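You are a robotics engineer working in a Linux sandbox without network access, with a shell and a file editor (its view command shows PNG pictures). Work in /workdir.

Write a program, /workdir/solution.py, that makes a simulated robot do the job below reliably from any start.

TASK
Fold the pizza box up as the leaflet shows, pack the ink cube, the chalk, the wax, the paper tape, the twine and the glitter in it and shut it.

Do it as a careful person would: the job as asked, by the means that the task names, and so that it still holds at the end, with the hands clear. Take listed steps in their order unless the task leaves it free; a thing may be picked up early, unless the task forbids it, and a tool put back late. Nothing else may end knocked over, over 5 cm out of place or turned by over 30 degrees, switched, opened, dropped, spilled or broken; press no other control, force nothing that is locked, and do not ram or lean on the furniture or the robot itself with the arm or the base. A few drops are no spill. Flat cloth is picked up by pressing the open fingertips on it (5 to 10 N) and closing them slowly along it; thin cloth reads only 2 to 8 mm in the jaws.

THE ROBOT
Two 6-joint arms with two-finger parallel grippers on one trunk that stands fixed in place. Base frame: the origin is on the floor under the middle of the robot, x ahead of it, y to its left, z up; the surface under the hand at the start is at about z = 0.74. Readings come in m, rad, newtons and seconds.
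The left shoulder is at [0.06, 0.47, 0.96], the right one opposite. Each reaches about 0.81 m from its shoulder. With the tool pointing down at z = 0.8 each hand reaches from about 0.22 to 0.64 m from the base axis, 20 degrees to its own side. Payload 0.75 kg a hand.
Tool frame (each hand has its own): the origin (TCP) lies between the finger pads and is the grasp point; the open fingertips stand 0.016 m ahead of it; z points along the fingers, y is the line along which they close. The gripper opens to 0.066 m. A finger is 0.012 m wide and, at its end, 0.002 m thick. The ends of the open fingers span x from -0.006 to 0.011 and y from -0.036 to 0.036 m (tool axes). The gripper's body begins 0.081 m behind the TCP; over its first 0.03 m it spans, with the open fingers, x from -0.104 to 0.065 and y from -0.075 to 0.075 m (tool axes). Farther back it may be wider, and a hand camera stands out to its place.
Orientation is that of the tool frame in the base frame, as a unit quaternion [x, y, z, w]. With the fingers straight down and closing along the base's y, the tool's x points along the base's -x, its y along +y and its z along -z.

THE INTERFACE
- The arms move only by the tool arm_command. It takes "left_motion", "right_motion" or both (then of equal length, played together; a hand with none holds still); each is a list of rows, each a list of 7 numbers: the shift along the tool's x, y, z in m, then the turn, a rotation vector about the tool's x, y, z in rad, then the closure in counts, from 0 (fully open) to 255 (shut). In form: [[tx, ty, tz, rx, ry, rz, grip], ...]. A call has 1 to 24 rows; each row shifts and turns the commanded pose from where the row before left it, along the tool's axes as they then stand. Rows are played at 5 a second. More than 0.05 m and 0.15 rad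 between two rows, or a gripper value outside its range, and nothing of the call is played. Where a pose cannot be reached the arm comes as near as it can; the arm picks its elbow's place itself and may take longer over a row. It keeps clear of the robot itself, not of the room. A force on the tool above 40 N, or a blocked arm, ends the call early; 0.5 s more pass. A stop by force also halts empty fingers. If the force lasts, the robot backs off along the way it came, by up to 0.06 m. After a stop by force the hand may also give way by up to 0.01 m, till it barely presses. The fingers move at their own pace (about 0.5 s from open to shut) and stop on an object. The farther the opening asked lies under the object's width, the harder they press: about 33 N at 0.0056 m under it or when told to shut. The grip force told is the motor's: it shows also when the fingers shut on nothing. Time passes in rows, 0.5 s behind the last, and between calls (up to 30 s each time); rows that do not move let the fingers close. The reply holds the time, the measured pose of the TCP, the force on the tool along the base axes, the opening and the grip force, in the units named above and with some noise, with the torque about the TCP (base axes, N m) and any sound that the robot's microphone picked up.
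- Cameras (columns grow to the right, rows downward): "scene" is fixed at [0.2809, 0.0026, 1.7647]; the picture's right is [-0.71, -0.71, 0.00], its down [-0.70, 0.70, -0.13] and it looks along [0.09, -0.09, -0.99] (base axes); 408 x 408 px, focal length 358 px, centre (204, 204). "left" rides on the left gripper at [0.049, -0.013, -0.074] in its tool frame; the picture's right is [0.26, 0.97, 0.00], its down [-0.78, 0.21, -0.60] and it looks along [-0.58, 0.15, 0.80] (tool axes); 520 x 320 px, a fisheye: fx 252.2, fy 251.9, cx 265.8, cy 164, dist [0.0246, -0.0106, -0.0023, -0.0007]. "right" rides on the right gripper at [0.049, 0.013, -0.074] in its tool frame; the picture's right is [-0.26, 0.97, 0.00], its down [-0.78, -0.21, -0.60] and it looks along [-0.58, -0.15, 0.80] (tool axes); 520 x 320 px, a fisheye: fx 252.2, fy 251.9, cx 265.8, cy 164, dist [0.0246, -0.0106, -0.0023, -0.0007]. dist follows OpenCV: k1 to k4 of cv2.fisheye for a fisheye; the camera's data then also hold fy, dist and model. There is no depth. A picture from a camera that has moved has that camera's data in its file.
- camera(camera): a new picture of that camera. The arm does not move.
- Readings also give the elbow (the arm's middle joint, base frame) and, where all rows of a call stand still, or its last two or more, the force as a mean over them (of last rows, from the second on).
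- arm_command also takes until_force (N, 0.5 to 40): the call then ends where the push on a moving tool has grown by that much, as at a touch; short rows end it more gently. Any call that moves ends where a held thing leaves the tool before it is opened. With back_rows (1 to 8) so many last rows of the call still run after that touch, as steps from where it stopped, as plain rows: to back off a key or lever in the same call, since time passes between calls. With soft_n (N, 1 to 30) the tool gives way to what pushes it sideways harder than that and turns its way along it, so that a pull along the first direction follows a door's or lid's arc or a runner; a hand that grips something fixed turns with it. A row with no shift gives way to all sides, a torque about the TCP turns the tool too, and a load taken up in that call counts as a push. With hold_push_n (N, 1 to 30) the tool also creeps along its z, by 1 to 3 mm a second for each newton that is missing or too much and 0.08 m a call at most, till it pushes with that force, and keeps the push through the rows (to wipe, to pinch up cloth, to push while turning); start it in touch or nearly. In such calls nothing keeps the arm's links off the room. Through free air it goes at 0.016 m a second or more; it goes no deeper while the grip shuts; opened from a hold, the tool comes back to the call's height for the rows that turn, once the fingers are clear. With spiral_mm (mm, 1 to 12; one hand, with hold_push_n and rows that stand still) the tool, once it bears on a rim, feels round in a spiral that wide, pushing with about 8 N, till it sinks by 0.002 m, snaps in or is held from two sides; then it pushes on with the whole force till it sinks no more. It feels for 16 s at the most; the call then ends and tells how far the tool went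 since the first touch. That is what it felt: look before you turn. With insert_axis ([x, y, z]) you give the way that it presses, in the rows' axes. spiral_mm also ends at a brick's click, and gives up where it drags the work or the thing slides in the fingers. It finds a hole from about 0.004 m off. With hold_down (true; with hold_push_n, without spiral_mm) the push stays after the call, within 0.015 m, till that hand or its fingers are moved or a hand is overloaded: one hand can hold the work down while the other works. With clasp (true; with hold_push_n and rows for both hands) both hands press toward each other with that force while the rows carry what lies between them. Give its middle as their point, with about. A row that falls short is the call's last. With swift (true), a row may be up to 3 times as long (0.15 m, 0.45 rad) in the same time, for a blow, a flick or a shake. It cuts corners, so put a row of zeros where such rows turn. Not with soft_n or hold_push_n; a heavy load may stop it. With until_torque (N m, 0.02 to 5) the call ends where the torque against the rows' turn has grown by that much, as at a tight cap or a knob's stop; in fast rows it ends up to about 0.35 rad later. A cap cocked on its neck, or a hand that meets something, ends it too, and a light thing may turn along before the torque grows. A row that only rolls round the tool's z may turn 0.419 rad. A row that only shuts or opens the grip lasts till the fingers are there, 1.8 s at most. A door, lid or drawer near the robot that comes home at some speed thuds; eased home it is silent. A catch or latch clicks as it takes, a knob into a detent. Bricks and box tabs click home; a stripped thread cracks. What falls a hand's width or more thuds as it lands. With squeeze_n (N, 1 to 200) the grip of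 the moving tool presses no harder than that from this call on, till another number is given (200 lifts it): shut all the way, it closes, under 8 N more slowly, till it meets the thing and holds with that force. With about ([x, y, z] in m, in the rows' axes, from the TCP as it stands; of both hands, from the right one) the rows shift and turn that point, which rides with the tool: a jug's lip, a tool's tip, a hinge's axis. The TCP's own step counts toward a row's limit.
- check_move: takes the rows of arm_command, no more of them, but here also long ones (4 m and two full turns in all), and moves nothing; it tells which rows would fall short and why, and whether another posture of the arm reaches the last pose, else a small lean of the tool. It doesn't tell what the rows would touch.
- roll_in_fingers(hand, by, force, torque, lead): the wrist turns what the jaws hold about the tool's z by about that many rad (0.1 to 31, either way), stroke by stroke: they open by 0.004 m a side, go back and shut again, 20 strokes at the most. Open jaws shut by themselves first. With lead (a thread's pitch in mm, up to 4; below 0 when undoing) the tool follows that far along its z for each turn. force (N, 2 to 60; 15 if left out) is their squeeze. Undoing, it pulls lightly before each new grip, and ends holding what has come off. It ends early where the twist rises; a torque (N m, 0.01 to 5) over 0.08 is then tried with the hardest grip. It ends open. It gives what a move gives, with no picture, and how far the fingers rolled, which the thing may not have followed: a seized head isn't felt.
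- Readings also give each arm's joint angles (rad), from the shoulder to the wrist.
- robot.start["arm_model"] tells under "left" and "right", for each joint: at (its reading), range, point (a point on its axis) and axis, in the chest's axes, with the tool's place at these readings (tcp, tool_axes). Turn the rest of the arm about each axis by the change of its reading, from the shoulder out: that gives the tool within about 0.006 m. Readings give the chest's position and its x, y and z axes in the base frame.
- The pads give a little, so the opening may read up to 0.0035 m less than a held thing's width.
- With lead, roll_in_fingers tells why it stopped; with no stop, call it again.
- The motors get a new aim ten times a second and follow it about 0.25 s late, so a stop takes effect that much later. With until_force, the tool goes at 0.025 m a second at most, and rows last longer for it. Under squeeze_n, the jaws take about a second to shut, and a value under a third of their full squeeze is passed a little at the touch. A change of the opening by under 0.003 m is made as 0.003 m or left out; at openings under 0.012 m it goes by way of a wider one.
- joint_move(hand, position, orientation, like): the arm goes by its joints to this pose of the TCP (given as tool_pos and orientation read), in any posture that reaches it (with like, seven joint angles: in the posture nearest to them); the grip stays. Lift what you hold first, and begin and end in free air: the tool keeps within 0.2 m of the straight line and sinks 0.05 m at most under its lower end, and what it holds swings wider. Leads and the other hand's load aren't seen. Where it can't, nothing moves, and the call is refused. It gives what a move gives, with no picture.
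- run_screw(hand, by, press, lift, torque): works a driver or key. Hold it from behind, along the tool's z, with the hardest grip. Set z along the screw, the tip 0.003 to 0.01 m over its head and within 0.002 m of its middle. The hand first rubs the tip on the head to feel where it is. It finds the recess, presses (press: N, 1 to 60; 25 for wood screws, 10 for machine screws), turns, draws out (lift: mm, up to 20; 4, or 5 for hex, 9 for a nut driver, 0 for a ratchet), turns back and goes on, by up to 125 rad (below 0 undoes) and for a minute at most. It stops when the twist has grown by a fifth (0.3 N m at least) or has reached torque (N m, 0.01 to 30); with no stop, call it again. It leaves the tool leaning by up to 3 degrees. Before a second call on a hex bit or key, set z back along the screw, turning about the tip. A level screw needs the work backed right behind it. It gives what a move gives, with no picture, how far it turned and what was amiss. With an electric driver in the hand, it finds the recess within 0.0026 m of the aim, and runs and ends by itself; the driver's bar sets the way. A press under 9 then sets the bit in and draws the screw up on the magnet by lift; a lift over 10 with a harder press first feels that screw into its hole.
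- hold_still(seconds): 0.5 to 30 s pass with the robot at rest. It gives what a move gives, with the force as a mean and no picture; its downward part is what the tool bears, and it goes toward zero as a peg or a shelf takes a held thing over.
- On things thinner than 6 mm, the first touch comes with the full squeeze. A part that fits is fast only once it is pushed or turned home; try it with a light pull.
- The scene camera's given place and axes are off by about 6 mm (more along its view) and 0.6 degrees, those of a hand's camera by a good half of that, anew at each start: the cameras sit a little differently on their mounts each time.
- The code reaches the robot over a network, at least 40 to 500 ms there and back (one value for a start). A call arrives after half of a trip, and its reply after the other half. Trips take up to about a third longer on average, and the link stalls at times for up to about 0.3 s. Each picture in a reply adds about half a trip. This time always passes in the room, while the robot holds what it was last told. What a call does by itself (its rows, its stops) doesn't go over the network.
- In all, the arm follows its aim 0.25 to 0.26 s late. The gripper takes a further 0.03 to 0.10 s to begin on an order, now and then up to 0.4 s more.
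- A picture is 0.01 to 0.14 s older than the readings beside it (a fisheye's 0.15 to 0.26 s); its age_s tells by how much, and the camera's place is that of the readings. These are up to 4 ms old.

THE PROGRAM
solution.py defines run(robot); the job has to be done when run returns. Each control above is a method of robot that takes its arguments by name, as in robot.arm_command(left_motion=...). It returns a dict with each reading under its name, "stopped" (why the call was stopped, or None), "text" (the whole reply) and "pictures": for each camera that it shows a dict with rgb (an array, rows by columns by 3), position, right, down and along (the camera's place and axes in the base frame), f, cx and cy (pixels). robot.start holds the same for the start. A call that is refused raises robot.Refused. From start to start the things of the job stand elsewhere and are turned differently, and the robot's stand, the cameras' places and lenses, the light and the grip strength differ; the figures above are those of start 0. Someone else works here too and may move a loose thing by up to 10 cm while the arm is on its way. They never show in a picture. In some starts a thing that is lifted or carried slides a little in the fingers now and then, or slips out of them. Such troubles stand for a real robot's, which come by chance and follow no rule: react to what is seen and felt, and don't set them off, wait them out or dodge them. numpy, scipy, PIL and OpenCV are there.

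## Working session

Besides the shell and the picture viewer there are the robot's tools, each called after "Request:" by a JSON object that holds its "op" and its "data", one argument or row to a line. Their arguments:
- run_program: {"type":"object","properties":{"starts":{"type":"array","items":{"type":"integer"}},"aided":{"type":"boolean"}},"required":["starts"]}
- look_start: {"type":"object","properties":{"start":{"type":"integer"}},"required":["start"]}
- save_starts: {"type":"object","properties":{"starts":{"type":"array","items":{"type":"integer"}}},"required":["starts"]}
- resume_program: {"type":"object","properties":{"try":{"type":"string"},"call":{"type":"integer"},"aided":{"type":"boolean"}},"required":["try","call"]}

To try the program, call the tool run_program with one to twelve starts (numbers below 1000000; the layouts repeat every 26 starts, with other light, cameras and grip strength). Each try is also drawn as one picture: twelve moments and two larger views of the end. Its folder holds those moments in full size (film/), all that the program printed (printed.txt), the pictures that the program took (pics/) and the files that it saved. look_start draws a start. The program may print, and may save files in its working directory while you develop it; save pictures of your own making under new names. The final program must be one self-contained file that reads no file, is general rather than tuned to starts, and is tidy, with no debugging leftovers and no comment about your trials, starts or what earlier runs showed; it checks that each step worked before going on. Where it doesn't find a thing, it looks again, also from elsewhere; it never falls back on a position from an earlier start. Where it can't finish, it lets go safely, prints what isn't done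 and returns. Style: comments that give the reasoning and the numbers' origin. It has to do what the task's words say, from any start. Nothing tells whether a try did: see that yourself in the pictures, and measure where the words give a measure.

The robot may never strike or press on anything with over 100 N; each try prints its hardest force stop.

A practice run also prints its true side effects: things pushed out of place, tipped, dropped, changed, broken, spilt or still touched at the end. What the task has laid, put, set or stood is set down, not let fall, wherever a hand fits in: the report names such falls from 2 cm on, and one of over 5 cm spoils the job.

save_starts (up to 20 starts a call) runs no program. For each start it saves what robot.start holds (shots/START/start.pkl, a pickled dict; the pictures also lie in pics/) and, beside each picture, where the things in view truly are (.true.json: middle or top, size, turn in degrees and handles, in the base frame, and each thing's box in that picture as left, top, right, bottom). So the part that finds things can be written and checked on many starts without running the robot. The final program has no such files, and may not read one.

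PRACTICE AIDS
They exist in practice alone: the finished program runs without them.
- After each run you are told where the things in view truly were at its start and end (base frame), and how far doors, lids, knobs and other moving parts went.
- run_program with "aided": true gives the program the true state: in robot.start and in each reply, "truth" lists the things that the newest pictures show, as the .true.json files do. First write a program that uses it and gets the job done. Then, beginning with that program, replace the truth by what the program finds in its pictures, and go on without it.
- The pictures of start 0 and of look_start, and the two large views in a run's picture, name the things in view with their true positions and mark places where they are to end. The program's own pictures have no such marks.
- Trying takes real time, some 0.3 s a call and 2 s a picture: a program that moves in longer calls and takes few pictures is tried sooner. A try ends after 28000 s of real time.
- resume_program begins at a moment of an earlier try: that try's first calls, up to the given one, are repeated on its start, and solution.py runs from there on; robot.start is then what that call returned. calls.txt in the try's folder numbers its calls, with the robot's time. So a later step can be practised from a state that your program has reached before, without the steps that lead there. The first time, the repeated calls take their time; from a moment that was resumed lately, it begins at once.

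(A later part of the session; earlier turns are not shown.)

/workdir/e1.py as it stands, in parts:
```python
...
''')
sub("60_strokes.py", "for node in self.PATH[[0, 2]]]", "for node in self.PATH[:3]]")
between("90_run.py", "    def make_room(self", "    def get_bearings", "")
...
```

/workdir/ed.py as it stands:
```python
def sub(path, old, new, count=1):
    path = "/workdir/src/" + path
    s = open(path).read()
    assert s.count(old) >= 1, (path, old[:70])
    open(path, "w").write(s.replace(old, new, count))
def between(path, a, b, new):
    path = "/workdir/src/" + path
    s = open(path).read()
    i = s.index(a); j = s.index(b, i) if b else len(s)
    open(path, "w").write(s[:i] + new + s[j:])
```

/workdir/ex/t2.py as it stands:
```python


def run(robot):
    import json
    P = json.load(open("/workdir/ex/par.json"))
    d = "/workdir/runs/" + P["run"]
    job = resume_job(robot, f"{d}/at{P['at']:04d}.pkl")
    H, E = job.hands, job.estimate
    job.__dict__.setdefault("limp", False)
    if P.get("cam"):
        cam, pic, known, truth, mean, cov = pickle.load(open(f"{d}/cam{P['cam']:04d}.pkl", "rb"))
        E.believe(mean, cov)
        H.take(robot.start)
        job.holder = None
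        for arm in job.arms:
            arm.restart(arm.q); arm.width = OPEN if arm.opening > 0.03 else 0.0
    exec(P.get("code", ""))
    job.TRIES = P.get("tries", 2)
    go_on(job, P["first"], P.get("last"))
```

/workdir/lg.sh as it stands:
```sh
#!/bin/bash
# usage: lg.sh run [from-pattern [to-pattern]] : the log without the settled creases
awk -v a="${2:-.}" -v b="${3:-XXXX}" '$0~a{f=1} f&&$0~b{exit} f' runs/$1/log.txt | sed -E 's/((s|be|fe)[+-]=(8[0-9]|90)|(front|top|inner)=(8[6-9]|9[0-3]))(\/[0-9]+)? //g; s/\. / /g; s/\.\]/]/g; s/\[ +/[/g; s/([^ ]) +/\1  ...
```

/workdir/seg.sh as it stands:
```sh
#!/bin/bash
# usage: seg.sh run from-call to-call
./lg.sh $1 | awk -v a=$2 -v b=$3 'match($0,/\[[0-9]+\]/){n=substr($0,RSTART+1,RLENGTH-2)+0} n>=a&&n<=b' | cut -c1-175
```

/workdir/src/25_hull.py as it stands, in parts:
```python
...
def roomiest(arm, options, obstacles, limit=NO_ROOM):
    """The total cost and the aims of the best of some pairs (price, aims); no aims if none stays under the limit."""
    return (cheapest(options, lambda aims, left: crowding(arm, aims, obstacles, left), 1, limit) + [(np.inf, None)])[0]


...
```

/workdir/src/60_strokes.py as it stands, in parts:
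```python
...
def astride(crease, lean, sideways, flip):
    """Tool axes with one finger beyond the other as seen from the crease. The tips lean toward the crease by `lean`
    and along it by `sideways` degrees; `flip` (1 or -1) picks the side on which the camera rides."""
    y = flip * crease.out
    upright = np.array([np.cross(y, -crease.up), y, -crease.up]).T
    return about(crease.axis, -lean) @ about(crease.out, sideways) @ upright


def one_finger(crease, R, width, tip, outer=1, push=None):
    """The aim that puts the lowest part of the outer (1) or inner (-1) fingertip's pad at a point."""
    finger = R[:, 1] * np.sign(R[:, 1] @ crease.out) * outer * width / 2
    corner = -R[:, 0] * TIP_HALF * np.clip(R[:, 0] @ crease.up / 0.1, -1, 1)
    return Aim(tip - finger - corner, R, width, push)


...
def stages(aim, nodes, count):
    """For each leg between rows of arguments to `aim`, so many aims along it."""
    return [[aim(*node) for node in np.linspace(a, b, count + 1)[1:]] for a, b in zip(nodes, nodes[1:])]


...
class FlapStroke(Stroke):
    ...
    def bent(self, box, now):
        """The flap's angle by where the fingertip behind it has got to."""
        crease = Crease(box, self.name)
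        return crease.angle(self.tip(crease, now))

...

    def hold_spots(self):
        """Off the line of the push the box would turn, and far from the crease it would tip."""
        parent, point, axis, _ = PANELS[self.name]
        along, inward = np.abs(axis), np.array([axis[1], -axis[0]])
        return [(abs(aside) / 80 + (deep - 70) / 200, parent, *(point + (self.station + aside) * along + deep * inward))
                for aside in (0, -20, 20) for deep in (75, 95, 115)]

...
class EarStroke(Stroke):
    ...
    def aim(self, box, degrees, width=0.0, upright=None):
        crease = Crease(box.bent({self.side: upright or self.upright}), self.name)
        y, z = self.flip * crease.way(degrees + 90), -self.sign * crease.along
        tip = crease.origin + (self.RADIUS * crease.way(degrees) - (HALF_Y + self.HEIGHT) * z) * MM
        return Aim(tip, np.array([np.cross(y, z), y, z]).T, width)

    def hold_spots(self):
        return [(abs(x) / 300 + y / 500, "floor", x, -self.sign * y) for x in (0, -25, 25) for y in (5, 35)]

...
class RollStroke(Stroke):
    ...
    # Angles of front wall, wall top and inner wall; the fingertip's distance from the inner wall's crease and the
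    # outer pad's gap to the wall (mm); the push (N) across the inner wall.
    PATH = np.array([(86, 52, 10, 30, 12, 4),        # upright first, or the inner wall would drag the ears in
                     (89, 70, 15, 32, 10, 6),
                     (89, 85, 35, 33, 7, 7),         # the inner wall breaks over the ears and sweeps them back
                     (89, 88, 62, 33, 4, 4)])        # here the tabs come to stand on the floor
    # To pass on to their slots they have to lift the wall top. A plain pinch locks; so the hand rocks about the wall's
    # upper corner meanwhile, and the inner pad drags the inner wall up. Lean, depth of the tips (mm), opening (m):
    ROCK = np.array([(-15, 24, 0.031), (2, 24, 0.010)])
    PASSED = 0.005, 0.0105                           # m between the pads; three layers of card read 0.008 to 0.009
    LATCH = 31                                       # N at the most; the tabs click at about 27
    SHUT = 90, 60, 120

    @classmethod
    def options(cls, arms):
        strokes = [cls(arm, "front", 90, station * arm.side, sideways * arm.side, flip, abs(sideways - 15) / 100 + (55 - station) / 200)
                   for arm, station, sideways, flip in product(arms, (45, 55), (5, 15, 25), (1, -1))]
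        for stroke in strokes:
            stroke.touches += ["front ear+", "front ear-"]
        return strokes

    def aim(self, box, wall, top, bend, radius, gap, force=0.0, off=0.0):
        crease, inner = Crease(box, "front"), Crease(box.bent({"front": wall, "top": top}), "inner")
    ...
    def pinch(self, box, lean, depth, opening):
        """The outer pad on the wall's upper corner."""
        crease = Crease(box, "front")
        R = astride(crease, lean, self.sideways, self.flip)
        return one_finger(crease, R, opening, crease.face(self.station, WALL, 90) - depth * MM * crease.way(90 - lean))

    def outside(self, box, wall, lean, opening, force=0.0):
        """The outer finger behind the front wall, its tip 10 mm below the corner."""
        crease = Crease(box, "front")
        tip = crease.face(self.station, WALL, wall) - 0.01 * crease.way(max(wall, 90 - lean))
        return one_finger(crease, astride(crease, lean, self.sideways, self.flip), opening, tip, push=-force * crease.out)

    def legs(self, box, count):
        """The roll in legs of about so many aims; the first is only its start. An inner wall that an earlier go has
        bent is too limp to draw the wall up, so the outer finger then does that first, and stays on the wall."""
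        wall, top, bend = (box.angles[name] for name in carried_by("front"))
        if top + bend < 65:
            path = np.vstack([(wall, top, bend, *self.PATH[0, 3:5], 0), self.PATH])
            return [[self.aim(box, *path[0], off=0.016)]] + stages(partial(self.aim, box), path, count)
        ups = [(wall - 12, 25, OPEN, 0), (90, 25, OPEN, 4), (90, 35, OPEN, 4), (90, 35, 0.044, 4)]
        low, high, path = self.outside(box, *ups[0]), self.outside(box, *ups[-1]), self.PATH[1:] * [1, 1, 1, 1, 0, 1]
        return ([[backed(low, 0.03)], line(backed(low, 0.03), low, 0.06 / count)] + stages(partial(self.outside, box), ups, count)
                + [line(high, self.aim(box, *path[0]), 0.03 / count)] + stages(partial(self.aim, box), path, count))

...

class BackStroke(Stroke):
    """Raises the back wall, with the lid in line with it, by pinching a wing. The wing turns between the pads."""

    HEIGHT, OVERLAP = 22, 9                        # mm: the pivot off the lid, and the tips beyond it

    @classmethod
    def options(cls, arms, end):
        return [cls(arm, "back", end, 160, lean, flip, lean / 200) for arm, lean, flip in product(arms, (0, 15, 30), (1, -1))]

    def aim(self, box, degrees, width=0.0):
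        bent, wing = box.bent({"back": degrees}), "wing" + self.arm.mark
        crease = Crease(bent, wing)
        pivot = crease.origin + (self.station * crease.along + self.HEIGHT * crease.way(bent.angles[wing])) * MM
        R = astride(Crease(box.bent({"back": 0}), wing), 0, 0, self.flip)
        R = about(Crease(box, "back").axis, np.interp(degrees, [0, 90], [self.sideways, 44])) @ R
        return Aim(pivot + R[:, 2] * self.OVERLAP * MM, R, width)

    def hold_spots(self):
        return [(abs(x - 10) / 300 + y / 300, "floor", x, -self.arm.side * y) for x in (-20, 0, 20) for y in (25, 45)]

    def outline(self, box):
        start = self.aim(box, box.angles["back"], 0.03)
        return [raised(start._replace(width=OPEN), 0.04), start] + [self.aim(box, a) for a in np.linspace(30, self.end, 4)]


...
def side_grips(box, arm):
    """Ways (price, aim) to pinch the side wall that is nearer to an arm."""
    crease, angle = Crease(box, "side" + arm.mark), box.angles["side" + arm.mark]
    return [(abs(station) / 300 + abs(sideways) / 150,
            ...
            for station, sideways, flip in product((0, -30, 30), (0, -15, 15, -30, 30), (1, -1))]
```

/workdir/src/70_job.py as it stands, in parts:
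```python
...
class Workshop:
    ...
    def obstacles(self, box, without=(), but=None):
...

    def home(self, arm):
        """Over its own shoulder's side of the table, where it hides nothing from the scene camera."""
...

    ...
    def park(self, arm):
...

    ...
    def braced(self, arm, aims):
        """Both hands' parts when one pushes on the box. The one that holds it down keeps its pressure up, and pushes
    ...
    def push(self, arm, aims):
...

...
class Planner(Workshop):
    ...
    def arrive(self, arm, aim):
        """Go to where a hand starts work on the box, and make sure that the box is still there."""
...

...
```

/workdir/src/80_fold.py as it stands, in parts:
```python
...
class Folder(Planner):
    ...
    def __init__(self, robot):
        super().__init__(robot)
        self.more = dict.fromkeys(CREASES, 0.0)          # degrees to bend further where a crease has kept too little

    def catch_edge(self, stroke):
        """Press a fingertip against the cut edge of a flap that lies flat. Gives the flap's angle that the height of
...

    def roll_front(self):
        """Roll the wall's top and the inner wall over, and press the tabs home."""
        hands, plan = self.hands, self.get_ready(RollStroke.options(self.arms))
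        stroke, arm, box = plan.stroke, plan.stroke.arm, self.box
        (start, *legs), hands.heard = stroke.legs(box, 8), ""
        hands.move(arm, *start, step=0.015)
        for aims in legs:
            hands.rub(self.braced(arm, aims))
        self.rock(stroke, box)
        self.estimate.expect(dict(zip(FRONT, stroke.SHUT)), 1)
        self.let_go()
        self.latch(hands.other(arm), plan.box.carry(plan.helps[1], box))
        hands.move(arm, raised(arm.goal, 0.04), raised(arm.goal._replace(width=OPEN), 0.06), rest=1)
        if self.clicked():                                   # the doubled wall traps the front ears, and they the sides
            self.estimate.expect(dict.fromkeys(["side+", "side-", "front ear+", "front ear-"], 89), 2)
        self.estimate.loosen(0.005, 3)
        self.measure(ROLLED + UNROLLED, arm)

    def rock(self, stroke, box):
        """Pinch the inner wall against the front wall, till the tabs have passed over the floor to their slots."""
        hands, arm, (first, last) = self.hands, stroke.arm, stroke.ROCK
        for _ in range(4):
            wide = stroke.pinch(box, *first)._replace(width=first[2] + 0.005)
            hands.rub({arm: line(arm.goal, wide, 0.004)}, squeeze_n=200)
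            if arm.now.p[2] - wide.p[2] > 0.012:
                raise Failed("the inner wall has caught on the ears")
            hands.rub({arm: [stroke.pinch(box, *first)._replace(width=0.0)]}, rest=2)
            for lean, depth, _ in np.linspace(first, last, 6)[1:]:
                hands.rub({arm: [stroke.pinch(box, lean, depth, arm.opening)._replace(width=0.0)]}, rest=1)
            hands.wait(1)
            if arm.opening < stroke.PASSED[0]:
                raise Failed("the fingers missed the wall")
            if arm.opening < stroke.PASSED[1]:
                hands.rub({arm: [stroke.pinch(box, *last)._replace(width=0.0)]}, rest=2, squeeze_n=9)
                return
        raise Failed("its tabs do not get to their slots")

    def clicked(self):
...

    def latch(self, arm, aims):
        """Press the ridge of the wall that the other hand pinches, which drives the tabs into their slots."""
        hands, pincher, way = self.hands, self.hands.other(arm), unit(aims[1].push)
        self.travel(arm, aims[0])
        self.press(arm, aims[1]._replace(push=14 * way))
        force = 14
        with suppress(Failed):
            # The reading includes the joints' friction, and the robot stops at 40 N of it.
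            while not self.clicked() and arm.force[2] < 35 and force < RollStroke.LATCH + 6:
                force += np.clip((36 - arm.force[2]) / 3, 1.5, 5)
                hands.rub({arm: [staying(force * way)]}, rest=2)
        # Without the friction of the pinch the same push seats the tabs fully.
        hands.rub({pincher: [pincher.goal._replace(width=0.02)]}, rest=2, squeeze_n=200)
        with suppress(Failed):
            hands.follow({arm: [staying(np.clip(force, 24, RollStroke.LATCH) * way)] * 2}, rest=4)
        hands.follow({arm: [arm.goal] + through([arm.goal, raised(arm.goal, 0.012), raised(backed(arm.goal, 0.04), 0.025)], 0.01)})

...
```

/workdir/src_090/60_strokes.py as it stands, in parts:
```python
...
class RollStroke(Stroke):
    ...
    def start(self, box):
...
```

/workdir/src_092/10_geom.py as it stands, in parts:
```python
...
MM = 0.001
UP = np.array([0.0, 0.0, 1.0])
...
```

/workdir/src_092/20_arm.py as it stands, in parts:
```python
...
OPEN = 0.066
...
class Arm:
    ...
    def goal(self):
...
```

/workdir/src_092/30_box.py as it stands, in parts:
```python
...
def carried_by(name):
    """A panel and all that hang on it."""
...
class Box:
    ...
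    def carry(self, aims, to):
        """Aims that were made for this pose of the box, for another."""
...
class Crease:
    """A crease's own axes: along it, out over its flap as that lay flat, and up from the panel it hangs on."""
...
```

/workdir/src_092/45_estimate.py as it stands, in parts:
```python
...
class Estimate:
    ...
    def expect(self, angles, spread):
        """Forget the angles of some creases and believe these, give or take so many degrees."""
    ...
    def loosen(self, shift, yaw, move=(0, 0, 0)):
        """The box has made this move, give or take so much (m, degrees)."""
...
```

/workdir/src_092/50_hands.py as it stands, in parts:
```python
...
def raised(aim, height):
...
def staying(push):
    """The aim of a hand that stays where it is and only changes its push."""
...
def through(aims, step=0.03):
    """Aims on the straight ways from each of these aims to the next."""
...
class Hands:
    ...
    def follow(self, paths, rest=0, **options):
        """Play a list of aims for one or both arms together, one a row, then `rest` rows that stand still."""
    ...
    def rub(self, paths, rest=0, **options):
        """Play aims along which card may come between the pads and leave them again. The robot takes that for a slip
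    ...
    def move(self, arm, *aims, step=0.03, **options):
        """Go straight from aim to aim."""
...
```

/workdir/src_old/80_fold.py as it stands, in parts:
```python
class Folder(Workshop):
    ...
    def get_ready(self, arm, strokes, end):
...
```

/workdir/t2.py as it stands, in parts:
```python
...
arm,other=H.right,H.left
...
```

```bash
cd /workdir; for r in 093_start26 093_start27 093_start33 093_start41; do echo $r; ./lg.sh $r "roll the front" "wing" | grep -E "roll_front|rock|PRINT" | sed -E 's/ r \[[^|]*\|/ |/' | cut -c1-150 | head -13; done; ./lg.sh 093_start27 "roll the front" "wing" | grep -E "roll_front" | head -10
```

```text
093_start26
 [224] roll_front l [-124 50 63] lag [-0 -0 2] F [1 -1 4] o 0 | front=50 top=22 [-3.9 -2 -0.3]
 [225] roll_front l [-73 52 75] lag [2 1 2] F [7 -12 -5] o 0 | front=75 top=26 inner=3 [-3.9 -2 -0.3]
 [226] roll_front l [-64 54 56] lag [2 3 1] F [1 -2 7] o 49 | top=42 inner=9 fe+=98 fe-=99 [-3.9 -2 -0.3]
 [227] roll_front l [-58 54 46] lag [2 3 -0] F [-5 7 7] o 49 | top=56 inner=11 fe+=102 fe-=103 [-3.9 -2 -0.3]
 [228] roll_front l [-56 54 36] lag [0 3 -2] F [-4 6 10] o 52 | top=57 inner=29 fe+=102 fe-=104 [-3.9 -2 -0.3]
 [229] roll_front l [-55 52 27] lag [0 1 1] F [-4 7 13] o 53 | top=47 inner=56 fe+=100 fe-=101 [-3.9 -2 -0.3]
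 [230] roll_front l [-57 51 17] lag [-2 1 -2] F [-2 7 8] o 48 | top=48 inner=78 fe+=95 fe-=95 [-3.9 -2 -0.3]
 [231] roll_front l [-58 50 16] lag [-1 -0 0] F [2 1 8] o 39 | top=50 fe+=92 fe-=92 [-3.9 -2 -0.3]
 [232] roll_front l [-59 50 15] lag [1 -0 2] F [-5 8 6] o 30 | top=54 inner=95 [-3.9 -2 -0.3]
 [233] rock l [-58 50 16] lag [3 -1 2] F [-8 8 2] o 37 | top=46 inner=94 [-3.9 -2 -0.3]
 [234] rock l [-59 50 16] lag [3 -1 2] F [-6 7 3] o 34 | top=25 inner=114 [-3.9 -2 -0.3]
 [235] rock l [-61 50 12] lag [-3 -1 -2] F [8 -11 -8] o 24 | top=35 inner=124 [-3.9 -2 -0.3]
 [236] rock l [-64 50 13] lag [-2 -1 -3] F [6 -9 -0] o 14 | top=47 inner=124 [-3.9 -2 -0.3]
093_start27
 [246] roll_front | front=50 top=26 [1.6 2.8 0.1]
 [247] roll_front | front=76 top=30 inner=2 [1.6 2.8 0.1]
 [248] roll_front | top=50 inner=8 fe+=96 fe-=96 [1.6 2.8 0.1]
 [249] roll_front | top=60 inner=12 fe+=98 fe-=98 [1.6 2.8 0.1]
 [250] roll_front | top=70 inner=17 fe+=101 fe-=101 [0.6 2.8 0.1]
 [251] roll_front | top=63 inner=44 fe+=99 fe-=99 [0.6 2.8 0.1]
 [252] roll_front | inner=48 [0.6 2.8 0.1]
 [253] roll_front | top=94 inner=51 [0.6 2.8 0.1]
 [254] roll_front | top=96 inner=55 [0.6 2.8 0.1]
 [255] rock | top=97 inner=51 [0.6 2.8 0.1]
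 [256] rock | inner=69 fe+=93 fe-=93 [0.6 2.8 0.1]
 [257] rock | top=72 inner=97 fe+=92 fe-=92 [0.6 1.8 0.1]
 [258] rock | top=70 inner=110 [-0.4 1.8 0.1]
093_start33
 [249] roll_front | front=46 top=32 [-6.1 8.9 0.3]
 [250] roll_front | front=70 top=39 inner=2 [-6.1 7.9 0.3]
 [251] roll_front | top=54 inner=6 fe-=91 [-6.1 7.9 0.3]
 [252] roll_front | top=63 inner=10 fe+=94 fe-=97 [-6.1 7.9 0.3]
 [253] roll_front | top=77 inner=13 fe+=98 fe-=101 [-6.1 7.9 0.3]
 [254] roll_front | top=77 inner=31 fe+=97 fe-=100 [-6.1 7.9 0.3]
 [255] roll_front | top=98 inner=32 fe+=92 fe-=92 [-6.1 7.9 0.3]
 [256] roll_front | top=98 inner=39 fe+=91 fe-=91 [-6.1 7.9 0.3]
 [257] roll_front | top=98 inner=48 [-6.1 7.9 0.3]
 [258] rock | top=98 inner=48 [-6.1 7.9 0.3]
 [259] rock | top=83 inner=77 fe+=94 fe-=94 [-7.1 6.9 0.3]
 [260] rock | top=69 inner=111 [-8.1 5.9 0.3]
 [261] rock | top=67 inner=113 [-8.1 5.9 0.3]
093_start41
PRINT roll the front wall over and lock it: the right hand does not make out the box
 [271] roll_front l [-128 49 61] lag [-2 -1 2] F [1 -1 4] o 0 | front=54 top=10 s-=72 [-0.6 3.8 1.2]
 [272] roll_front l [-77 51 77] lag [-1 2 2] F [-1 -1 -3] o 0 | front=81 top=12 inner=2 s-=72 [-0.6 3.8 1.2]
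 [273] roll_front l [-64 51 56] lag [2 1 1] F [0 -2 8] o 49 | front=99 top=27 inner=11 fe+=124 s-=71 fe-=128 [-0.6 3.8 1.2]
 [274] roll_front l [-57 51 47] lag [3 1 -1] F [-5 7 7] o 49 | front=100 top=43 inner=12 s+=68 fe+=126 s-=71 [-0.6 3.8 1.2]
 [275] roll_front l [-54 51 40] lag [2 1 1] F [-4 8 12] o 53 | front=102 top=50 inner=14 s+=70 fe+=136 s-=70 [-0.6 3.8 1.2]
 [276] roll_front l [-52 49 38] lag [3 -1 10] F [-11 22 24] o 53 | front=102 top=52 inner=17 s+=72 fe+=141 s-=72 [-1.6 3.8 1.2]
PRINT roll the front wall over and lock it: stopped in row 5 (left hand): the force on the tool passed its limit at 40 N (the readings are from after 
 [302] roll_front l [-108 49 75] lag [1 -1 1] F [1 -2 5] o 0 | front=59 top=28 inner=5 s+=71 s-=71 [0.4 4.5 0.8]
 [303] roll_front l [-66 52 75] lag [4 2 2] F [7 -13 -4] o 6 | front=80 top=32 inner=6 s+=71 s-=71 [0.4 4.5 0.8]
 [304] roll_front l [-61 54 55] lag [5 4 -0] F [1 -3 5] o 49 | front=94 top=41 inner=12 s+=74 fe+=106 s-=74 fe-=106 [0.4 4.5 0.8]
 [305] roll_front l [-57 55 46] lag [3 5 -2] F [-5 11 8] o 49 | front=95 top=49 inner=17 s+=76 fe+=111 s-=76 fe-=111 [0.4 4.5 0.8]
 [306] roll_front l [-55 53 39] lag [2 3 0] F [-7 13 14] o 52 | front=95 top=50 inner=31 s+=78 fe+=114 s-=78 fe-=114 [-0.6 4.5 0.8]
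 [246] roll_front r [-119 -53 65] lag [1 -3 -1] F [1 -1 4] o 0 | front=50 top=26 [1.6 2.8 0.1]
 [247] roll_front r [-69 -53 76] lag [4 -3 0] F [7 13 -3] o 0 l [38 27 5] lag [0 -0 -0] F [-4 3 28] o 0 | front=76 top=30 inner=2 [1.6 2.8 0.1]
 [248] roll_front r [-60 -55 53] lag [6 -5 -3] F [1 3 7] o 50 l [38 27 5] lag [0 -0 -0] F [-8 6 28] o 0 | top=50 inner=8 fe+=96 fe-=96 [1.6 2.8 0.1]
 [249] roll_front r [-57 -55 45] lag [4 -5 -3] F [-6 -10 8] o 50 l [38 27 5] lag [0 -0 -0] F [-5 4 26] o 0 | top=60 inner=12 fe+=98 fe-=98 [1.6 2.8 0.1]
 [250] roll_front r [-55 -55 36] lag [2 -4 -4] F [-5 -7 8] o 53 l [38 27 5] lag [0 -0 -0] F [-4 2 25] o 0 | top=70 inner=17 fe+=101 fe-=101 [0.6 2.8 0.1]
 [251] roll_front r [-55 -54 26] lag [1 -3 -3] F [-4 -7 10] o 53 l [38 27 5] lag [0 -0 -0] F [-6 2 26] o 0 | top=63 inner=44 fe+=99 fe-=99 [0.6 2.8 0.1]
 [252] roll_front r [-62 -53 12] lag [-6 -3 -9] F [-5 -9 6] o 48 l [39 27 5] lag [1 -0 -1] F [-4 2 28] o 0 | inner=48 [0.6 2.8 0.1]
 [253] roll_front r [-61 -52 13] lag [-3 -1 -5] F [-4 -8 5] o 39 l [39 27 5] lag [1 -0 -1] F [-7 3 24] o 0 | top=94 inner=51 [0.6 2.8 0.1]
 [254] roll_front r [-60 -52 13] lag [0 -2 -1] F [-5 -10 6] o 31 l [39 27 5] lag [1 -0 -1] F [-6 3 24] o 0 | top=96 inner=55 [0.6 2.8 0.1]
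 [274] roll_front r [-62 -53 79] lag [3 -3 0] F [-1 0 -6] o 66 | [-1.4 2.8 0.1]
```

```bash
cd /workdir; sed -n 60,138p src/25_hull.py; grep -n "class Failed" -A14 src/10_geom.py
```

```text
    """The cost of having only this share of the room that is wanted: up to 1, and beyond all limits with none."""
    return np.maximum(0.0, 1 - share) ** 2 + 2 * NO_ROOM * (share < 0)


def overtaxed(lag):
    return tight((1.6 * LAG - lag) / (0.7 * LAG))


def crowding(arm, aims, obstacles, limit=np.inf):
    """How tight it gets for an arm along the aims: 0 with all the room it wants, NO_ROOM or more where it would touch
    or not reach. The reckoning ends early once the limit is passed."""
    postures, room = arm.solve(aims)
    if room < 0:
        return np.inf
    own = np.array([hand_points(aim) for aim in aims])
    cost = tight(room / 0.015) + tight((own[:, -len(BODY_POINTS):, 2].min() - TABLE_Z) / 0.02)
    cost += overtaxed(max((arm.chain.lag(aim.p, aim.push) for aim in aims if aim.push is not None), default=0))
    for obstacle in obstacles:
        if cost < limit:
            cost += obstacle.cost(aims, own)
    if cost < limit:
        joints = arm.chain.links(postures)[2]
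        cost += sum(obstacle.forearm_cost(joints[:, 4], joints[:, 2]) for obstacle in obstacles)
    if cost < limit and (own[..., ::2] - [PLATE_X, PLATE_Z]).max(-1).min() < 0.07:
        # The robot keeps its commands clear of itself: off the true pose by the joints' offsets and by any push.
        told = postures - arm.offset + [arm.chain.give(q, aim.push) for q, aim in zip(postures, aims)]
        told = np.vstack([np.linspace(a, b, int(np.abs(b - a).max() / 0.15) + 1, endpoint=False) for a, b in zip(told, told[1:])] + [told[-1]])
        told = [Aim(p, R, max(aim.width for aim in aims)) for p, R in zip(*arm.chain.links(told)[:2])]
        cost += tight(min(min(hand_gap(aim, PLATE_EDGE), np.max(hand_points(aim)[:, ::2] - [PLATE_X, PLATE_Z], 1).min())
                          for aim in told) / 0.008)
    return cost


class Obstacle:
    """Points that a hand and its forearm are to stay clear of: by `wanted` if they can, and by `least` at any rate."""

    def __init__(self, points, wanted, least=0.0, weight=1):
        self.points, self.wanted, self.least, self.weight = points, wanted, least, weight
        self.low, self.high = points.min(0, initial=np.inf) - wanted, points.max(0, initial=-np.inf) + wanted
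        self.tall = points[points[:, 2] > TABLE_Z + 0.06][::3]

    def allowing(self, aim):
        """The same for a hand that has to get away from this aim, however near it is."""
        return Obstacle(self.points, self.wanted, min(self.least, hand_gap(aim, self.points) - 0.002))

    def price(self, gap):
        return self.weight * tight((gap - self.least) / (self.wanted - self.least))

    def cost(self, aims, own):
        """For a hand at these aims, where it has the points `own`."""
        near = ((own.max(1) > self.low) & (own.min(1) < self.high)).all(1)
        return self.price(min((hand_gap(aim, self.points) for aim, look in zip(aims, near) if look), default=np.inf))

    def forearm_cost(self, wrists, elbows):
        to, bone = self.tall[:, None] - wrists, elbows - wrists
        along = np.clip((to * bone).sum(-1) / (bone * bone).sum(-1), 0, 1)
        return self.price(np.linalg.norm(to - along[..., None] * bone, axis=-1).min(initial=np.inf) - FOREARM)


def arm_obstacle(arm, aims):
    return Obstacle(arm_points(arm, aims), 0.028, 0.005)


def roomiest(arm, options, obstacles, limit=NO_ROOM):
    """The total cost and the aims of the best of some pairs (price, aims); no aims if none stays under the limit."""
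    return (cheapest(options, lambda aims, left: crowding(arm, aims, obstacles, left), 1, limit) + [(np.inf, None)])[0]


def cheapest(options, cost, count=1, limit=NO_ROOM):
    """The best few (total, option) of pairs (price, option), where cost(option, limit) >= 0 adds to the price."""
    best = []
    for price, option in sorted(options, key=lambda pair: pair[0]):
        if price >= limit:
            break
        total = price + cost(option, limit - price)
        if total < limit:
            best = sorted(best + [(total, option)], key=lambda pair: pair[0])[:count]
            limit = best[-1][0] if len(best) == count else limit
    return best
16:class Failed(Exception):
17-    """A step could not be done."""
18-
19-
20-class NoRoom(Failed):
21-    """No way was found that keeps the hands clear."""
22-
23-
24-class FellShort(Failed):
25-    """The robot would not take a hand all the way."""
26-
27-
28-class Slipped(Failed):
29-    """What the fingers held has left them."""
30-
```

```bash
cd /workdir; python3 - <<'E'
from ed import *
sub("60_strokes.py", '''    LATCH = 31                                       # N at the most; the tabs click at about 27
    SHUT = 90, 60, 120

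    @classmethod
    def options(cls, arms):''', '''    LATCH = 31                                       # N; the tabs click at about this push
    SHUT = 90, 60, 120

    @classmethod
    def options(cls, arms):''')
between("60_strokes.py", '    def outside(self, box, wall, lean', '    def hold_spots(self):\n        return [(abs(y - self.station)', '''    def legs(self, box, count):
        """The roll in legs of so many aims; the first is only its start."""
        path = np.vstack([(*(box.angles[name] for name in carried_by("front")), *self.PATH[0, 3:5], 0), self.PATH])
        return [[self.aim(box, *path[0], off=0.016)]] + stages(partial(self.aim, box), path, count)

''')
sub("60_strokes.py", '''class BackStroke(Stroke):''', '''class LimpRollStroke(RollStroke):
    """The roll after a go that has failed. The creases may then be too limp to draw the wall up, and their angles are
    hard to see. So the inner fingertip sweeps over all places where the inner wall can be, and the outer finger raises
    the front wall and stays on it."""

    # The inner fingertip before the front crease and above it (mm), the lean, and the opening (mm).
    SWEEP = np.array([(62, 52, 15, 0), (22, 66, 25, 25), (-15, 60, 28, 66), (-16, 49, 28, 66), (-28, 50, 28, 48), (-30, 46, 28, 35)])

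    def sweeping(self, box, before, above, lean, opening):
        crease = Crease(box, "front")
        tip = crease.origin + (before * crease.out + above * crease.up) * MM
        return one_finger(crease, astride(crease, lean, self.sideways, self.flip), opening * MM, tip, outer=-1)

    def legs(self, box, count):
        inward = -2 * Crease(box, "front").out
        path = np.c_[self.PATH[1:, :3], [(27, -1, 3), (29, -1, 5), (31, 0, 4)]]
        legs = stages(partial(self.sweeping, box), self.SWEEP, count) + [[self.aim(box, *path[0])]] + stages(partial(self.aim, box), path, count)
        return [[self.sweeping(box, *self.SWEEP[0])]] + [
            [aim._replace(push=inward + (0 if aim.push is None else aim.push[2]) * UP) for aim in leg] for leg in legs]


class BackStroke(Stroke):''')
sub("60_strokes.py", "ROCK = np.array([(-15, 24, 0.031), (2, 24, 0.010)])", "ROCK = np.array([(-15, 24, 0.031), (2, 24, 0.010)])")
sub("80_fold.py", '''kept too little
''', '''kept too little
        self.rolled = False                              # whether a go at the roll has been begun
''')
between("80_fold.py", '    def roll_front(self):', '        self.rock(stroke, box)', '''    def straighten(self, arm):
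        """Pinch a side upright. One that leans outward lifts its ears into the way of the inner wall."""
        name, hands = "side" + arm.mark, self.hands
        box = self.box.bent({name: 92})
        options = [(price, [raised(aim._replace(width=OPEN), 0.05), aim]) for price, aim in side_grips(box, arm)]
        _, aims = roomiest(arm, options, self.obstacles(box, [name]))
        if aims:
            self.park(hands.other(arm))
            self.arrive(arm, aims[0])
            grip, = box.carry(aims[1:], self.box)
            hands.move(arm, grip._replace(width=0.04), step=0.015)
            hands.follow({arm: [grip._replace(width=0.0)]}, rest=12, squeeze_n=15)
            hands.follow({arm: [grip]}, rest=2, squeeze_n=200)
            hands.move(arm, raised(grip._replace(width=OPEN), 0.06), rest=1)
            self.estimate.expect({name: 83}, 4)
            self.estimate.loosen(0.005, 3)

    def roll_front(self):
        """Roll the wall's top and the inner wall over, and press the tabs home."""
        for arm in self.arms * self.rolled:
            self.straighten(arm)
        hands, plan = self.hands, self.get_ready((LimpRollStroke if self.rolled else RollStroke).options(self.arms))
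        stroke, arm, box = plan.stroke, plan.stroke.arm, self.box
        (start, *legs), hands.heard, self.rolled = stroke.legs(box, 8), "", True
        hands.move(arm, *start, step=0.015)
        for aims in legs:
            hands.rub(self.braced(arm, aims))
''')
sub("80_fold.py", '''stroke.arm, stroke.ROCK
        for _ in range(4):
            wide = stroke.pinch(box, *first)._replace(width=first[2] + 0.005)
''', '''stroke.arm, stroke.ROCK
        hands.rub({self.holder: [staying(-20 * UP)]})        # the pinch may lever the box up against the holding hand
        for _ in range(4):
            wide = stroke.pinch(box, *first)._replace(width=first[2] + 0.002)
''')
between("80_fold.py", '''        force = 14
        with suppress(Failed):''', '''        hands.follow({arm: [arm.goal] + through(''', '''        force = self.bear_down(arm, way, 14, 0)
        # Without the friction of the pinch the same push seats the tabs fully.
        hands.rub({pincher: [pincher.goal._replace(width=0.02)]}, rest=2, squeeze_n=200)
        self.bear_down(arm, way, force - 4, 26)
''')
sub("80_fold.py", '''    def latch(self, arm, aims):''', '''    def bear_down(self, arm, way, force, least):
        """Raise a hand's push (N) step by step, till the tabs have clicked and it reads so much. The robot would stop
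        at a reading of 40 N; the reading includes the joints' friction. Gives the push that was last asked for."""
        try:
            while not (self.clicked() and arm.force[2] >= least) and np.linalg.norm(arm.force) < 35 and force < 55:
                force += np.clip((36 - arm.force[2]) / 3, 1.5, 5)
                self.hands.rub({arm: [staying(force * way)]}, rest=2)
        except Failed:
            return 14
        return force

    def latch(self, arm, aims):''')
E
sed -i 's/setdefault("limp", False)/setdefault("rolled", False)/' ex/t2.py
sed -n '/def straighten/,/def raise_back/p' src/80_fold.py; ls runs/093_start41/*.pkl runs/093_start44/*.pkl | xargs -n1 basename | tr '\n' ' '; ./lg.sh 093_start41 "roll the front" | grep -E "look|PRINT|plan|WITHDRAW" | cut -c1-200
```

```text
    def straighten(self, arm):
        """Pinch a side upright. One that leans outward lifts its ears into the way of the inner wall."""
        name, hands = "side" + arm.mark, self.hands
        box = self.box.bent({name: 92})
        options = [(price, [raised(aim._replace(width=OPEN), 0.05), aim]) for price, aim in side_grips(box, arm)]
        _, aims = roomiest(arm, options, self.obstacles(box, [name]))
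        if aims:
            self.park(hands.other(arm))
            self.arrive(arm, aims[0])
            grip, = box.carry(aims[1:], self.box)
            hands.move(arm, grip._replace(width=0.04), step=0.015)
            hands.follow({arm: [grip._replace(width=0.0)]}, rest=12, squeeze_n=15)
            hands.follow({arm: [grip]}, rest=2, squeeze_n=200)
            hands.move(arm, raised(grip._replace(width=OPEN), 0.06), rest=1)
            self.estimate.expect({name: 83}, 4)
            self.estimate.loosen(0.005, 3)

    def roll_front(self):
        """Roll the wall's top and the inner wall over, and press the tabs home."""
        for arm in self.arms * self.rolled:
            self.straighten(arm)
        hands, plan = self.hands, self.get_ready((LimpRollStroke if self.rolled else RollStroke).options(self.arms))
        stroke, arm, box = plan.stroke, plan.stroke.arm, self.box
        (start, *legs), hands.heard, self.rolled = stroke.legs(box, 8), "", True
        hands.move(arm, *start, step=0.015)
        for aims in legs:
            hands.rub(self.braced(arm, aims))
        self.rock(stroke, box)
        self.estimate.expect(dict(zip(FRONT, stroke.SHUT)), 1)
        self.let_go()
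        self.latch(hands.other(arm), plan.box.carry(plan.helps[1], box))
        hands.move(arm, raised(arm.goal, 0.04), raised(arm.goal._replace(width=OPEN), 0.06), rest=1)
        if self.clicked():                                   # the doubled wall traps the front ears, and they the sides
            self.estimate.expect(dict.fromkeys(["side+", "side-", "front ear+", "front ear-"], 89), 2)
        self.estimate.loosen(0.005, 3)
        self.measure(ROLLED + UNROLLED, arm)

    def rock(self, stroke, box):
        """Pinch the inner wall against the front wall, till the tabs have passed over the floor to their slots."""
        hands, arm, (first, last) = self.hands, stroke.arm, stroke.ROCK
        hands.rub({self.holder: [staying(-20 * UP)]})        # the pinch may lever the box up against the holding hand
        for _ in range(4):
            wide = stroke.pinch(box, *first)._replace(width=first[2] + 0.002)
            hands.rub({arm: line(arm.goal, wide, 0.004)}, squeeze_n=200)
            if arm.now.p[2] - wide.p[2] > 0.012:
                raise Failed("the inner wall has caught on the ears")
            hands.rub({arm: [stroke.pinch(box, *first)._replace(width=0.0)]}, rest=2)
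            for lean, depth, _ in np.linspace(first, last, 6)[1:]:
                hands.rub({arm: [stroke.pinch(box, lean, depth, arm.opening)._replace(width=0.0)]}, rest=1)
            hands.wait(1)
            if arm.opening < stroke.PASSED[0]:
                raise Failed("the fingers missed the wall")
            if arm.opening < stroke.PASSED[1]:
                hands.rub({arm: [stroke.pinch(box, *last)._replace(width=0.0)]}, rest=2, squeeze_n=9)
                return
        raise Failed("its tabs do not get to their slots")

    def clicked(self):
        return "click" in self.hands.heard

    def bear_down(self, arm, way, force, least):
        """Raise a hand's push (N) step by step, till the tabs have clicked and it reads so much. The robot would stop
        at a reading of 40 N; the reading includes the joints' friction. Gives the push that was last asked for."""
        try:
            while not (self.clicked() and arm.force[2] >= least) and np.linalg.norm(arm.force) < 35 and force < 55:
                force += np.clip((36 - arm.force[2]) / 3, 1.5, 5)
                self.hands.rub({arm: [staying(force * way)]}, rest=2)
        except Failed:
            return 14
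        return force

    def latch(self, arm, aims):
        """Press the ridge of the wall that the other hand pinches, which drives the tabs into their slots."""
        hands, pincher, way = self.hands, self.hands.other(arm), unit(aims[1].push)
        self.travel(arm, aims[0])
        self.press(arm, aims[1]._replace(push=14 * way))
        force = self.bear_down(arm, way, 14, 0)
        # Without the friction of the pinch the same push seats the tabs fully.
        hands.rub({pincher: [pincher.goal._replace(width=0.02)]}, rest=2, squeeze_n=200)
        self.bear_down(arm, way, force - 4, 26)
        hands.follow({arm: [arm.goal] + through([arm.goal, raised(arm.goal, 0.012), raised(backed(arm.goal, 0.04), 0.025)], 0.01)})

    def raise_back(self):
at0000.pkl at0027.pkl at0061.pkl at0100.pkl at0118.pkl at0145.pkl at0169.pkl at0186.pkl at0234.pkl cam0003.pkl cam0004.pkl cam0006.pkl cam0008.pkl cam0011.pkl cam0013.pkl cam0017.pkl cam0019.pkl cam0022.pkl cam0024.pkl cam0026.pkl cam0027.pkl cam0030.pkl cam0035.pkl cam0036.pkl cam0053.pkl cam0061.pkl cam0067.pkl cam0072.pkl cam0073.pkl cam0092.pkl cam0100.pkl cam0105.pkl cam0111.pkl cam0112.pkl cam0118.pkl cam0124.pkl cam0125.pkl cam0131.pkl cam0134.pkl cam0138.pkl cam0139.pkl cam0145.pkl cam0149.pkl cam0150.pkl cam0156.pkl cam0158.pkl cam0162.pkl cam0163.pkl cam0169.pkl cam0175.pkl cam0179.pkl cam0180.pkl cam0186.pkl cam0191.pkl cam0192.pkl cam0198.pkl cam0201.pkl cam0206.pkl cam0207.pkl cam0224.pkl cam0234.pkl cam0240.pkl cam0241.pkl cam0247.pkl cam0248.pkl cam0250.pkl cam0254.pkl cam0255.pkl cam0261.pkl cam0264.pkl cam0269.pkl cam0270.pkl cam0289.pkl cam0290.pkl cam0292.pkl cam0295.pkl cam0300.pkl cam0301.pkl cam0340.pkl cam0341.pkl cam0343.pkl cam0346.pkl cam0347.pkl cam0353.pkl cam0356.pkl cam0361.pkl cam0362.pkl cam0400.pkl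 cam0401.pkl cam0403.pkl cam0406.pkl cam0411.pkl cam0412.pkl cam0448.pkl cam0449.pkl cam0451.pkl cam0454.pkl cam0458.pkl cam0459.pkl at0000.pkl at0026.pkl at0062.pkl at0111.pkl at0126.pkl at0142.pkl at0171.pkl at0197.pkl at0243.pkl at0459.pkl at0505.pkl at0539.pkl at0580.pkl at0606.pkl at0618.pkl at0632.pkl at0644.pkl at0657.pkl at0672.pkl at0684.pkl at0697.pkl at0701.pkl cam0003.pkl cam0004.pkl cam0006.pkl cam0008.pkl cam0011.pkl cam0013.pkl cam0016.pkl cam0018.pkl cam0021.pkl cam0023.pkl cam0025.pkl cam0026.pkl cam0029.pkl cam0034.pkl cam0035.pkl cam0054.pkl cam0062.pkl cam0067.pkl cam0068.pkl cam0074.pkl cam0077.pkl cam0081.pkl cam0082.pkl cam0103.pkl cam0111.pkl cam0115.pkl cam0119.pkl cam0120.pkl cam0126.pkl cam0131.pkl cam0135.pkl cam0136.pkl cam0142.pkl cam0147.pkl cam0148.pkl cam0154.pkl cam0158.pkl cam0164.pkl cam0165.pkl cam0171.pkl cam0176.pkl cam0177.pkl cam0183.pkl cam0186.pkl cam0190.pkl cam0191.pkl cam0197.pkl cam0202.pkl cam0203.pkl cam0209.pkl cam0212.pkl cam0216.pkl cam0217.pkl cam0233.pkl cam0243.pkl cam0248.pkl cam0249.pkl cam0255.pkl cam0257.pkl cam0258.pkl cam0264.pkl cam0267.pkl cam0272.pkl cam0273.pkl cam0308.pkl cam0319.pkl cam0320.pkl cam0322.pkl cam0324.pkl cam0325.pkl cam0331.pkl cam0334.pkl cam0339.pkl cam0340.pkl cam0359.pkl cam0360.pkl cam0362.pkl cam0365.pkl cam0370.pkl cam0371.pkl cam0398.pkl cam0399.pkl cam0401.pkl cam0404.pkl cam0405.pkl cam0411.pkl cam0414.pkl cam0418.pkl cam0419.pkl cam0459.pkl cam0464.pkl cam0465.pkl cam0471.pkl cam0476.pkl cam0481.pkl cam0482.pkl cam0499.pkl cam0505.pkl cam0510.pkl cam0514.pkl cam0515.pkl cam0533.pkl cam0539.pkl cam0543.pkl cam0544.pkl cam0550.pkl cam0552.pkl cam0556.pkl cam0557.pkl cam0574.pkl cam0580.pkl cam0584.pkl cam0585.pkl cam0591.pkl cam0594.pkl cam0598.pkl cam0599.pkl cam0606.pkl cam0611.pkl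 cam0612.pkl cam0618.pkl cam0621.pkl cam0626.pkl cam0631.pkl cam0632.pkl cam0634.pkl cam0638.pkl cam0643.pkl cam0644.pkl cam0647.pkl cam0651.pkl cam0656.pkl cam0657.pkl cam0661.pkl cam0666.pkl cam0671.pkl cam0672.pkl cam0674.pkl cam0678.pkl cam0683.pkl cam0684.pkl cam0687.pkl cam0691.pkl cam0696.pkl cam0697.pkl cam0700.pkl cam0701.pkl cam0704.pkl cam0708.pkl cam0709.pkl cam0715.pkl cam0735.pkl [241] look r False 0.48 err [-1.1 0.1 1.1] front=54/50 top=10/17 s-=72/82 0.3s
PRINT roll the front wall over and lock it: the right hand does not make out the box
[241] WITHDRAW 
[250] look r ['front', 'top', 'inner'] True 0.84 err [1.6 5.5 1.1] front=54/51 top=10/18 s+=70/71 s-=72/71 1.5s
[255] look l True 0.90 err [1.7 5.1 1 ] front=54/51 top=10/18 s+=70/69 0.2s
[261] look l True 0.94 err [-0.1 4.5 1.4] front=54/51 top=10/18 s+=71/70 0.2s
[261] plan front left 0.89 st=55 sw=15 flip=1 up= end=90 [369 -97 -11] [array([35., -30., 5]), array([-47., -11., 42])] 7.1s
[264] look r True 0.62 err [-0.3 4.8 1.2] front=54/51 top=10/18 s-=72/72 0.1s
[270] look l True 0.85 err [-0.6 3.8 1.2] top=10/18 s-=72/71 0.2s
PRINT roll the front wall over and lock it: stopped in row 5 (left hand): the force on the tool passed its limit at 40 N (the readings are from after the stop)
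[277] WITHDRAW 
[292] look r ['front', 'top', 'inner'] True 0.90 err [0.9 5.2 0.8] front=59/59 top=28/25 inner=5/6 s+=71/70 s-=71/71 1.9s
[292] plan front left 1.22 st=55 sw=15 flip=1 up= end=90 [374 -96 -12] [array([10., -60., 4]), array([-47., -11., 42])] 1.5s
[295] look r True 0.90 err [0.8 5.5 0.7] front=59/59 top=28/26 inner=5/6 s-=71/71 0.3s
[301] look l True 0.79 err [0.4 4.5 0.8] front=59/59 top=28/25 inner=5/7 s-=71/71 0.3s
PRINT roll the front wall over and lock it: stopped in row 3 (right hand): the force on the tool passed its limit at 40 N (the readings are from after the stop)
[326] WITHDRAW 
[343] look r ['front', 'top', 'inner'] True 0.90 err [1.1 5.6 1.2] front=59/58 top=15/21 inner=26/20 2.2s
[347] look r True 0.86 err [0.6 5.6 1.2] front=59/58 top=15/21 inner=26/20 0.3s
[353] look r True 0.89 err [-0 5.3 0.6] front=58/58 top=15/21 inner=26/20 s-=79/80 0.2s
[353] plan front left 1.25 st=45 sw=25 flip=1 up= end=90 [376 -117 -13] [array([35., -30., 5]), array([-47., -11., 42])] 20.5s
[356] look r True 0.85 err [0.2 5.6 0.5] front=58/58 top=15/21 inner=26/20 s-=79/80 0.3s
[362] look l True 0.86 err [-1.7 3.9 0.6] top=15/21 inner=26/20 s-=79/80 0.3s
PRINT roll the front wall over and lock it: stopped in row 3 (right hand): the force on the tool passed its limit at 40 N (the readings are from after the stop)
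[387] WITHDRAW 
[403] look r ['front', 'top', 'inner'] True 0.89 err [0.7 5.5 1.2] front=59/58 inner=25/19 s+=77/77 s-=79/79 1.9s
[403] plan front left 1.36 st=55 sw=25 flip=-1 up= end=90 [398 -100 -12] [array([35., -30., 5]), array([-45., -46., 42])] 2.0s
[406] look r True 0.76 err [0.7 5.9 1.1] front=59/58 top=14/20 inner=25/19 s-=79/78 0.2s
[412] look l True 0.79 err [0.3 5.6 1.2] top=14/20 inner=25/19 s-=79/78 0.3s
PRINT roll the front wall over and lock it: stopped in row 3 (right hand): the force on the tool passed its limit at 40 N (the readings are from after the stop)
[436] WITHDRAW 
[451] look r ['front', 'top', 'inner'] True 0.93 err [1.2 6.2 1 ] front=59/58 top=12/21 inner=30/21 s+=78/78 2.9s
[451] plan front left 1.42 st=45 sw=25 flip=1 up= end=90 [412 -90 -13] [array([35., -30., 5]), array([-45., -15., 44])] 10.7s
[454] look r True 0.80 err [1.2 6.7 1 ] front=59/58 top=12/21 inner=30/22 0.3s
[459] look l True 0.95 err [0.7 6.8 1.1] top=12/21 inner=30/22 0.2s
PRINT roll the front wall over and lock it: stopped in row 4 (left hand): the force on the tool passed its limit at 40 N (the readings are from after the stop)
[466] WITHDRAW 
PRINT Not done: roll the front wall over and lock it; fold the left wing up; fold the right wing up; fold the lid's flap up; raise the back wall; make room for the lid; pack the ink cube; pa
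```

```bash
cd /workdir; ./seg.sh 093_start41 302 327 | cut -c1-210; ./seg.sh 093_start41 420 437 | cut -c1-210
```

```text
 [302] roll_front l [-108 49 75] lag [1 -1 1] F [1 -2 5] o 0 | front=59 top=28 inner=5 s+=71 s-=71 [0.4 4.5 0.8]
 [303] roll_front l [-66 52 75] lag [4 2 2] F [7 -13 -4] o 6 r [11 -58 6] lag [0 -0 -0] F [1 0 25] o 0 | front=80 top=32 inner=6 s+=71 s-=71 [0.4 4.5 0.8]
 [304] roll_front l [-61 54 55] lag [5 4 -0] F [1 -3 5] o 49 r [11 -58 6] lag [0 -0 -0] F [-2 -2 26] o 0 | front=94 top=41 inner=12 s+=74 fe+=106 s-=74 fe-=106 [0.4 4.5 0.8]
 [305] roll_front l [-57 55 46] lag [3 5 -2] F [-5 11 8] o 49 r [11 -58 6] lag [0 -0 -0] F [-2 -2 23] o 0 | front=95 top=49 inner=17 s+=76 fe+=111 s-=76 fe-=111 [0.4 4.5 0.8]
 [306] roll_front l [-55 53 39] lag [2 3 0] F [-7 13 14] o 52 r [11 -58 6] lag [0 -0 -0] F [2 -0 24] o 0 | front=95 top=50 inner=31 s+=78 fe+=114 s-=78 fe-=114 [-0.6 4.5 0.8]
 [307] roll_front l [-52 49 34] lag [3 -0 7] F [-7 14 19] o 53 r [11 -58 6] lag [0 -0 -0] F [2 0 22] o 0 | front=94 top=43 inner=47 s+=79 fe+=113 s-=79 fe-=113 [-0.6 4.5 0.8]
 [308] roll_front l [-49 47 34] lag [6 -3 14] F [-6 17 23] o 47 r [11 -59 6] lag [0 -1 -0] F [-2 1 25] o 0 | front=94 top=40 inner=55 fe+=112 fe-=112 [-0.6 5.5 0.8]
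 [309] roll_front l [-49 46 35] lag [8 -4 19] F [-6 16 23] o 41 r [11 -59 6] lag [0 -1 -0] F [2 5 24] o 0 | top=31 inner=70 fe+=109 fe-=108 [-0.6 5.5 0.8]
 [310] roll_front l [-57 45 23] lag [3 -5 9] F [1 2 10] o 31 r [11 -58 6] lag [0 -0 0] F [1 4 22] o 0 | top=33 inner=104 [-0.6 5.5 0.8]
 [311] rock l [-64 48 15] lag [-2 -2 1] F [-13 17 4] o 36 | front=80 top=28 inner=55 [0.4 5.5 0.8]
 [312] rock l [-66 46 16] lag [-4 -4 2] F [-6 8 6] o 10 | top=10 inner=30 [-2.6 7.5 1.8]
 [313] rock l [-65 46 17] lag [5 -4 -1] F [16 -27 -11] o 7 | top=8 inner=23 [-2.6 7.5 1.8]
 [314] rock l [-68 47 17] lag [3 -3 -1] F [14 -24 -12] o 6 | top=5 inner=20 [-0.6 5.5 0.8]
 [315] rock l [-68 46 17] lag [2 -3 -1] F [13 -22 -10] o 6 | top=5 inner=16 [-0.6 5.5 0.8]
 [316] rock l [-67 47 17] lag [1 -3 -1] F [11 -21 -10] o 5 | top=4 inner=11 [-0.6 5.5 0.8]
 [317] rock l [-67 47 18] lag [0 -3 -0] F [11 -19 -10] o 5 | top=4 inner=7 [-0.6 5.5 0.8]
 [319] rock l [-68 47 17] lag [-3 -3 -1] F [-8 10 2] o 6 | top=6 inner=9 [-0.6 5.5 0.8]
 [320] let_go r [14 -73 63] lag [3 1 -0] F [8 7 -5] o 0 | top=6 inner=9 [-4.6 2.5 0.8]
 [324] travel r [-43 -5 80] lag [4 6 17] F [-9 -15 27] o 0 | front=81 top=6 inner=24 [-8.6 1.5 0.8]
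 !! call 326 arm_command stopped: stopped in row 3 (right hand): the force on the tool passed its limit at 40 N (the readings are from after the stop); the commanded pose is n
PRINT roll the front wall over and lock it: stopped in row 3 (right hand): the force on the tool passed its limit at 40 N (the readings are from after the stop)
[326] WITHDRAW 
 [327] withdraw l [-61 56 15] lag [-1 -1 0] F [-5 8 2] o 21 | front=68 top=14 inner=25 [-14.6 -2.5 -0.2]
 [420] roll_front l [-55 53 16] lag [3 3 -1] F [-2 9 6] o 40 r [36 -29 7] lag [-0 -0 -0] F [-3 0 27] o 0 | top=32 inner=98 [0.3 5.6 1.2]
 [421] roll_front l [-55 53 15] lag [4 3 -0] F [-2 7 3] o 32 r [36 -29 7] lag [-0 -0 -0] F [-5 -1 28] o 0 | top=33 inner=105 [0.3 5.6 0.2]
 [422] rock l [-66 50 13] lag [-4 -1 -2] F [-11 12 3] o 36 | front=79 top=20 inner=54 [0.3 5.6 0.2]
 [423] rock l [-68 48 14] lag [-7 -2 -1] F [-6 7 6] o 10 | top=10 inner=30 [-0.7 6.6 1.2]
 [424] rock l [-67 48 16] lag [2 -2 -2] F [15 -23 -10] o 7 | top=6 inner=24 [-0.7 6.6 1.2]
 [425] rock l [-67 49 16] lag [3 -1 -2] F [17 -25 -13] o 6 | top=4 inner=21 [-0.7 5.6 1.2]
 [426] rock l [-67 50 16] lag [2 -1 -3] F [14 -20 -10] o 5 | top=2 inner=17 [-0.7 5.6 1.2]
 [427] rock l [-67 50 15] lag [1 -0 -4] F [14 -21 -13] o 5 | inner=14 [-0.7 4.6 1.2]
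 [428] rock l [-67 50 15] lag [1 -0 -4] F [13 -19 -12] o 5 | inner=10 [-0.7 4.6 1.2]
 [430] rock l [-67 50 15] lag [-2 0 -4] F [-5 7 1] o 6 | top=2 inner=12 [-0.7 4.6 1.2]
 [431] let_go r [34 -55 59] lag [-2 2 -1] F [8 6 -6] o 0 | top=2 inner=13 [-0.7 4.6 1.2]
 [434] travel r [-38 -38 80] lag [7 8 18] F [-8 -14 27] o 0 | front=76 top=7 inner=34 [-8.7 0.6 1.2]
 !! call 436 arm_command stopped: stopped in row 3 (right hand): the force on the tool passed its limit at 40 N (the readings are from after the stop); the commanded pose is n
PRINT roll the front wall over and lock it: stopped in row 3 (right hand): the force on the tool passed its limit at 40 N (the readings are from after the stop)
[436] WITHDRAW 
 [437] withdraw l [-62 59 12] lag [1 -1 2] F [4 -6 -1] o 28 | front=64 top=11 inner=29 s+=78 [-12.7 -2.4 1.2]
```

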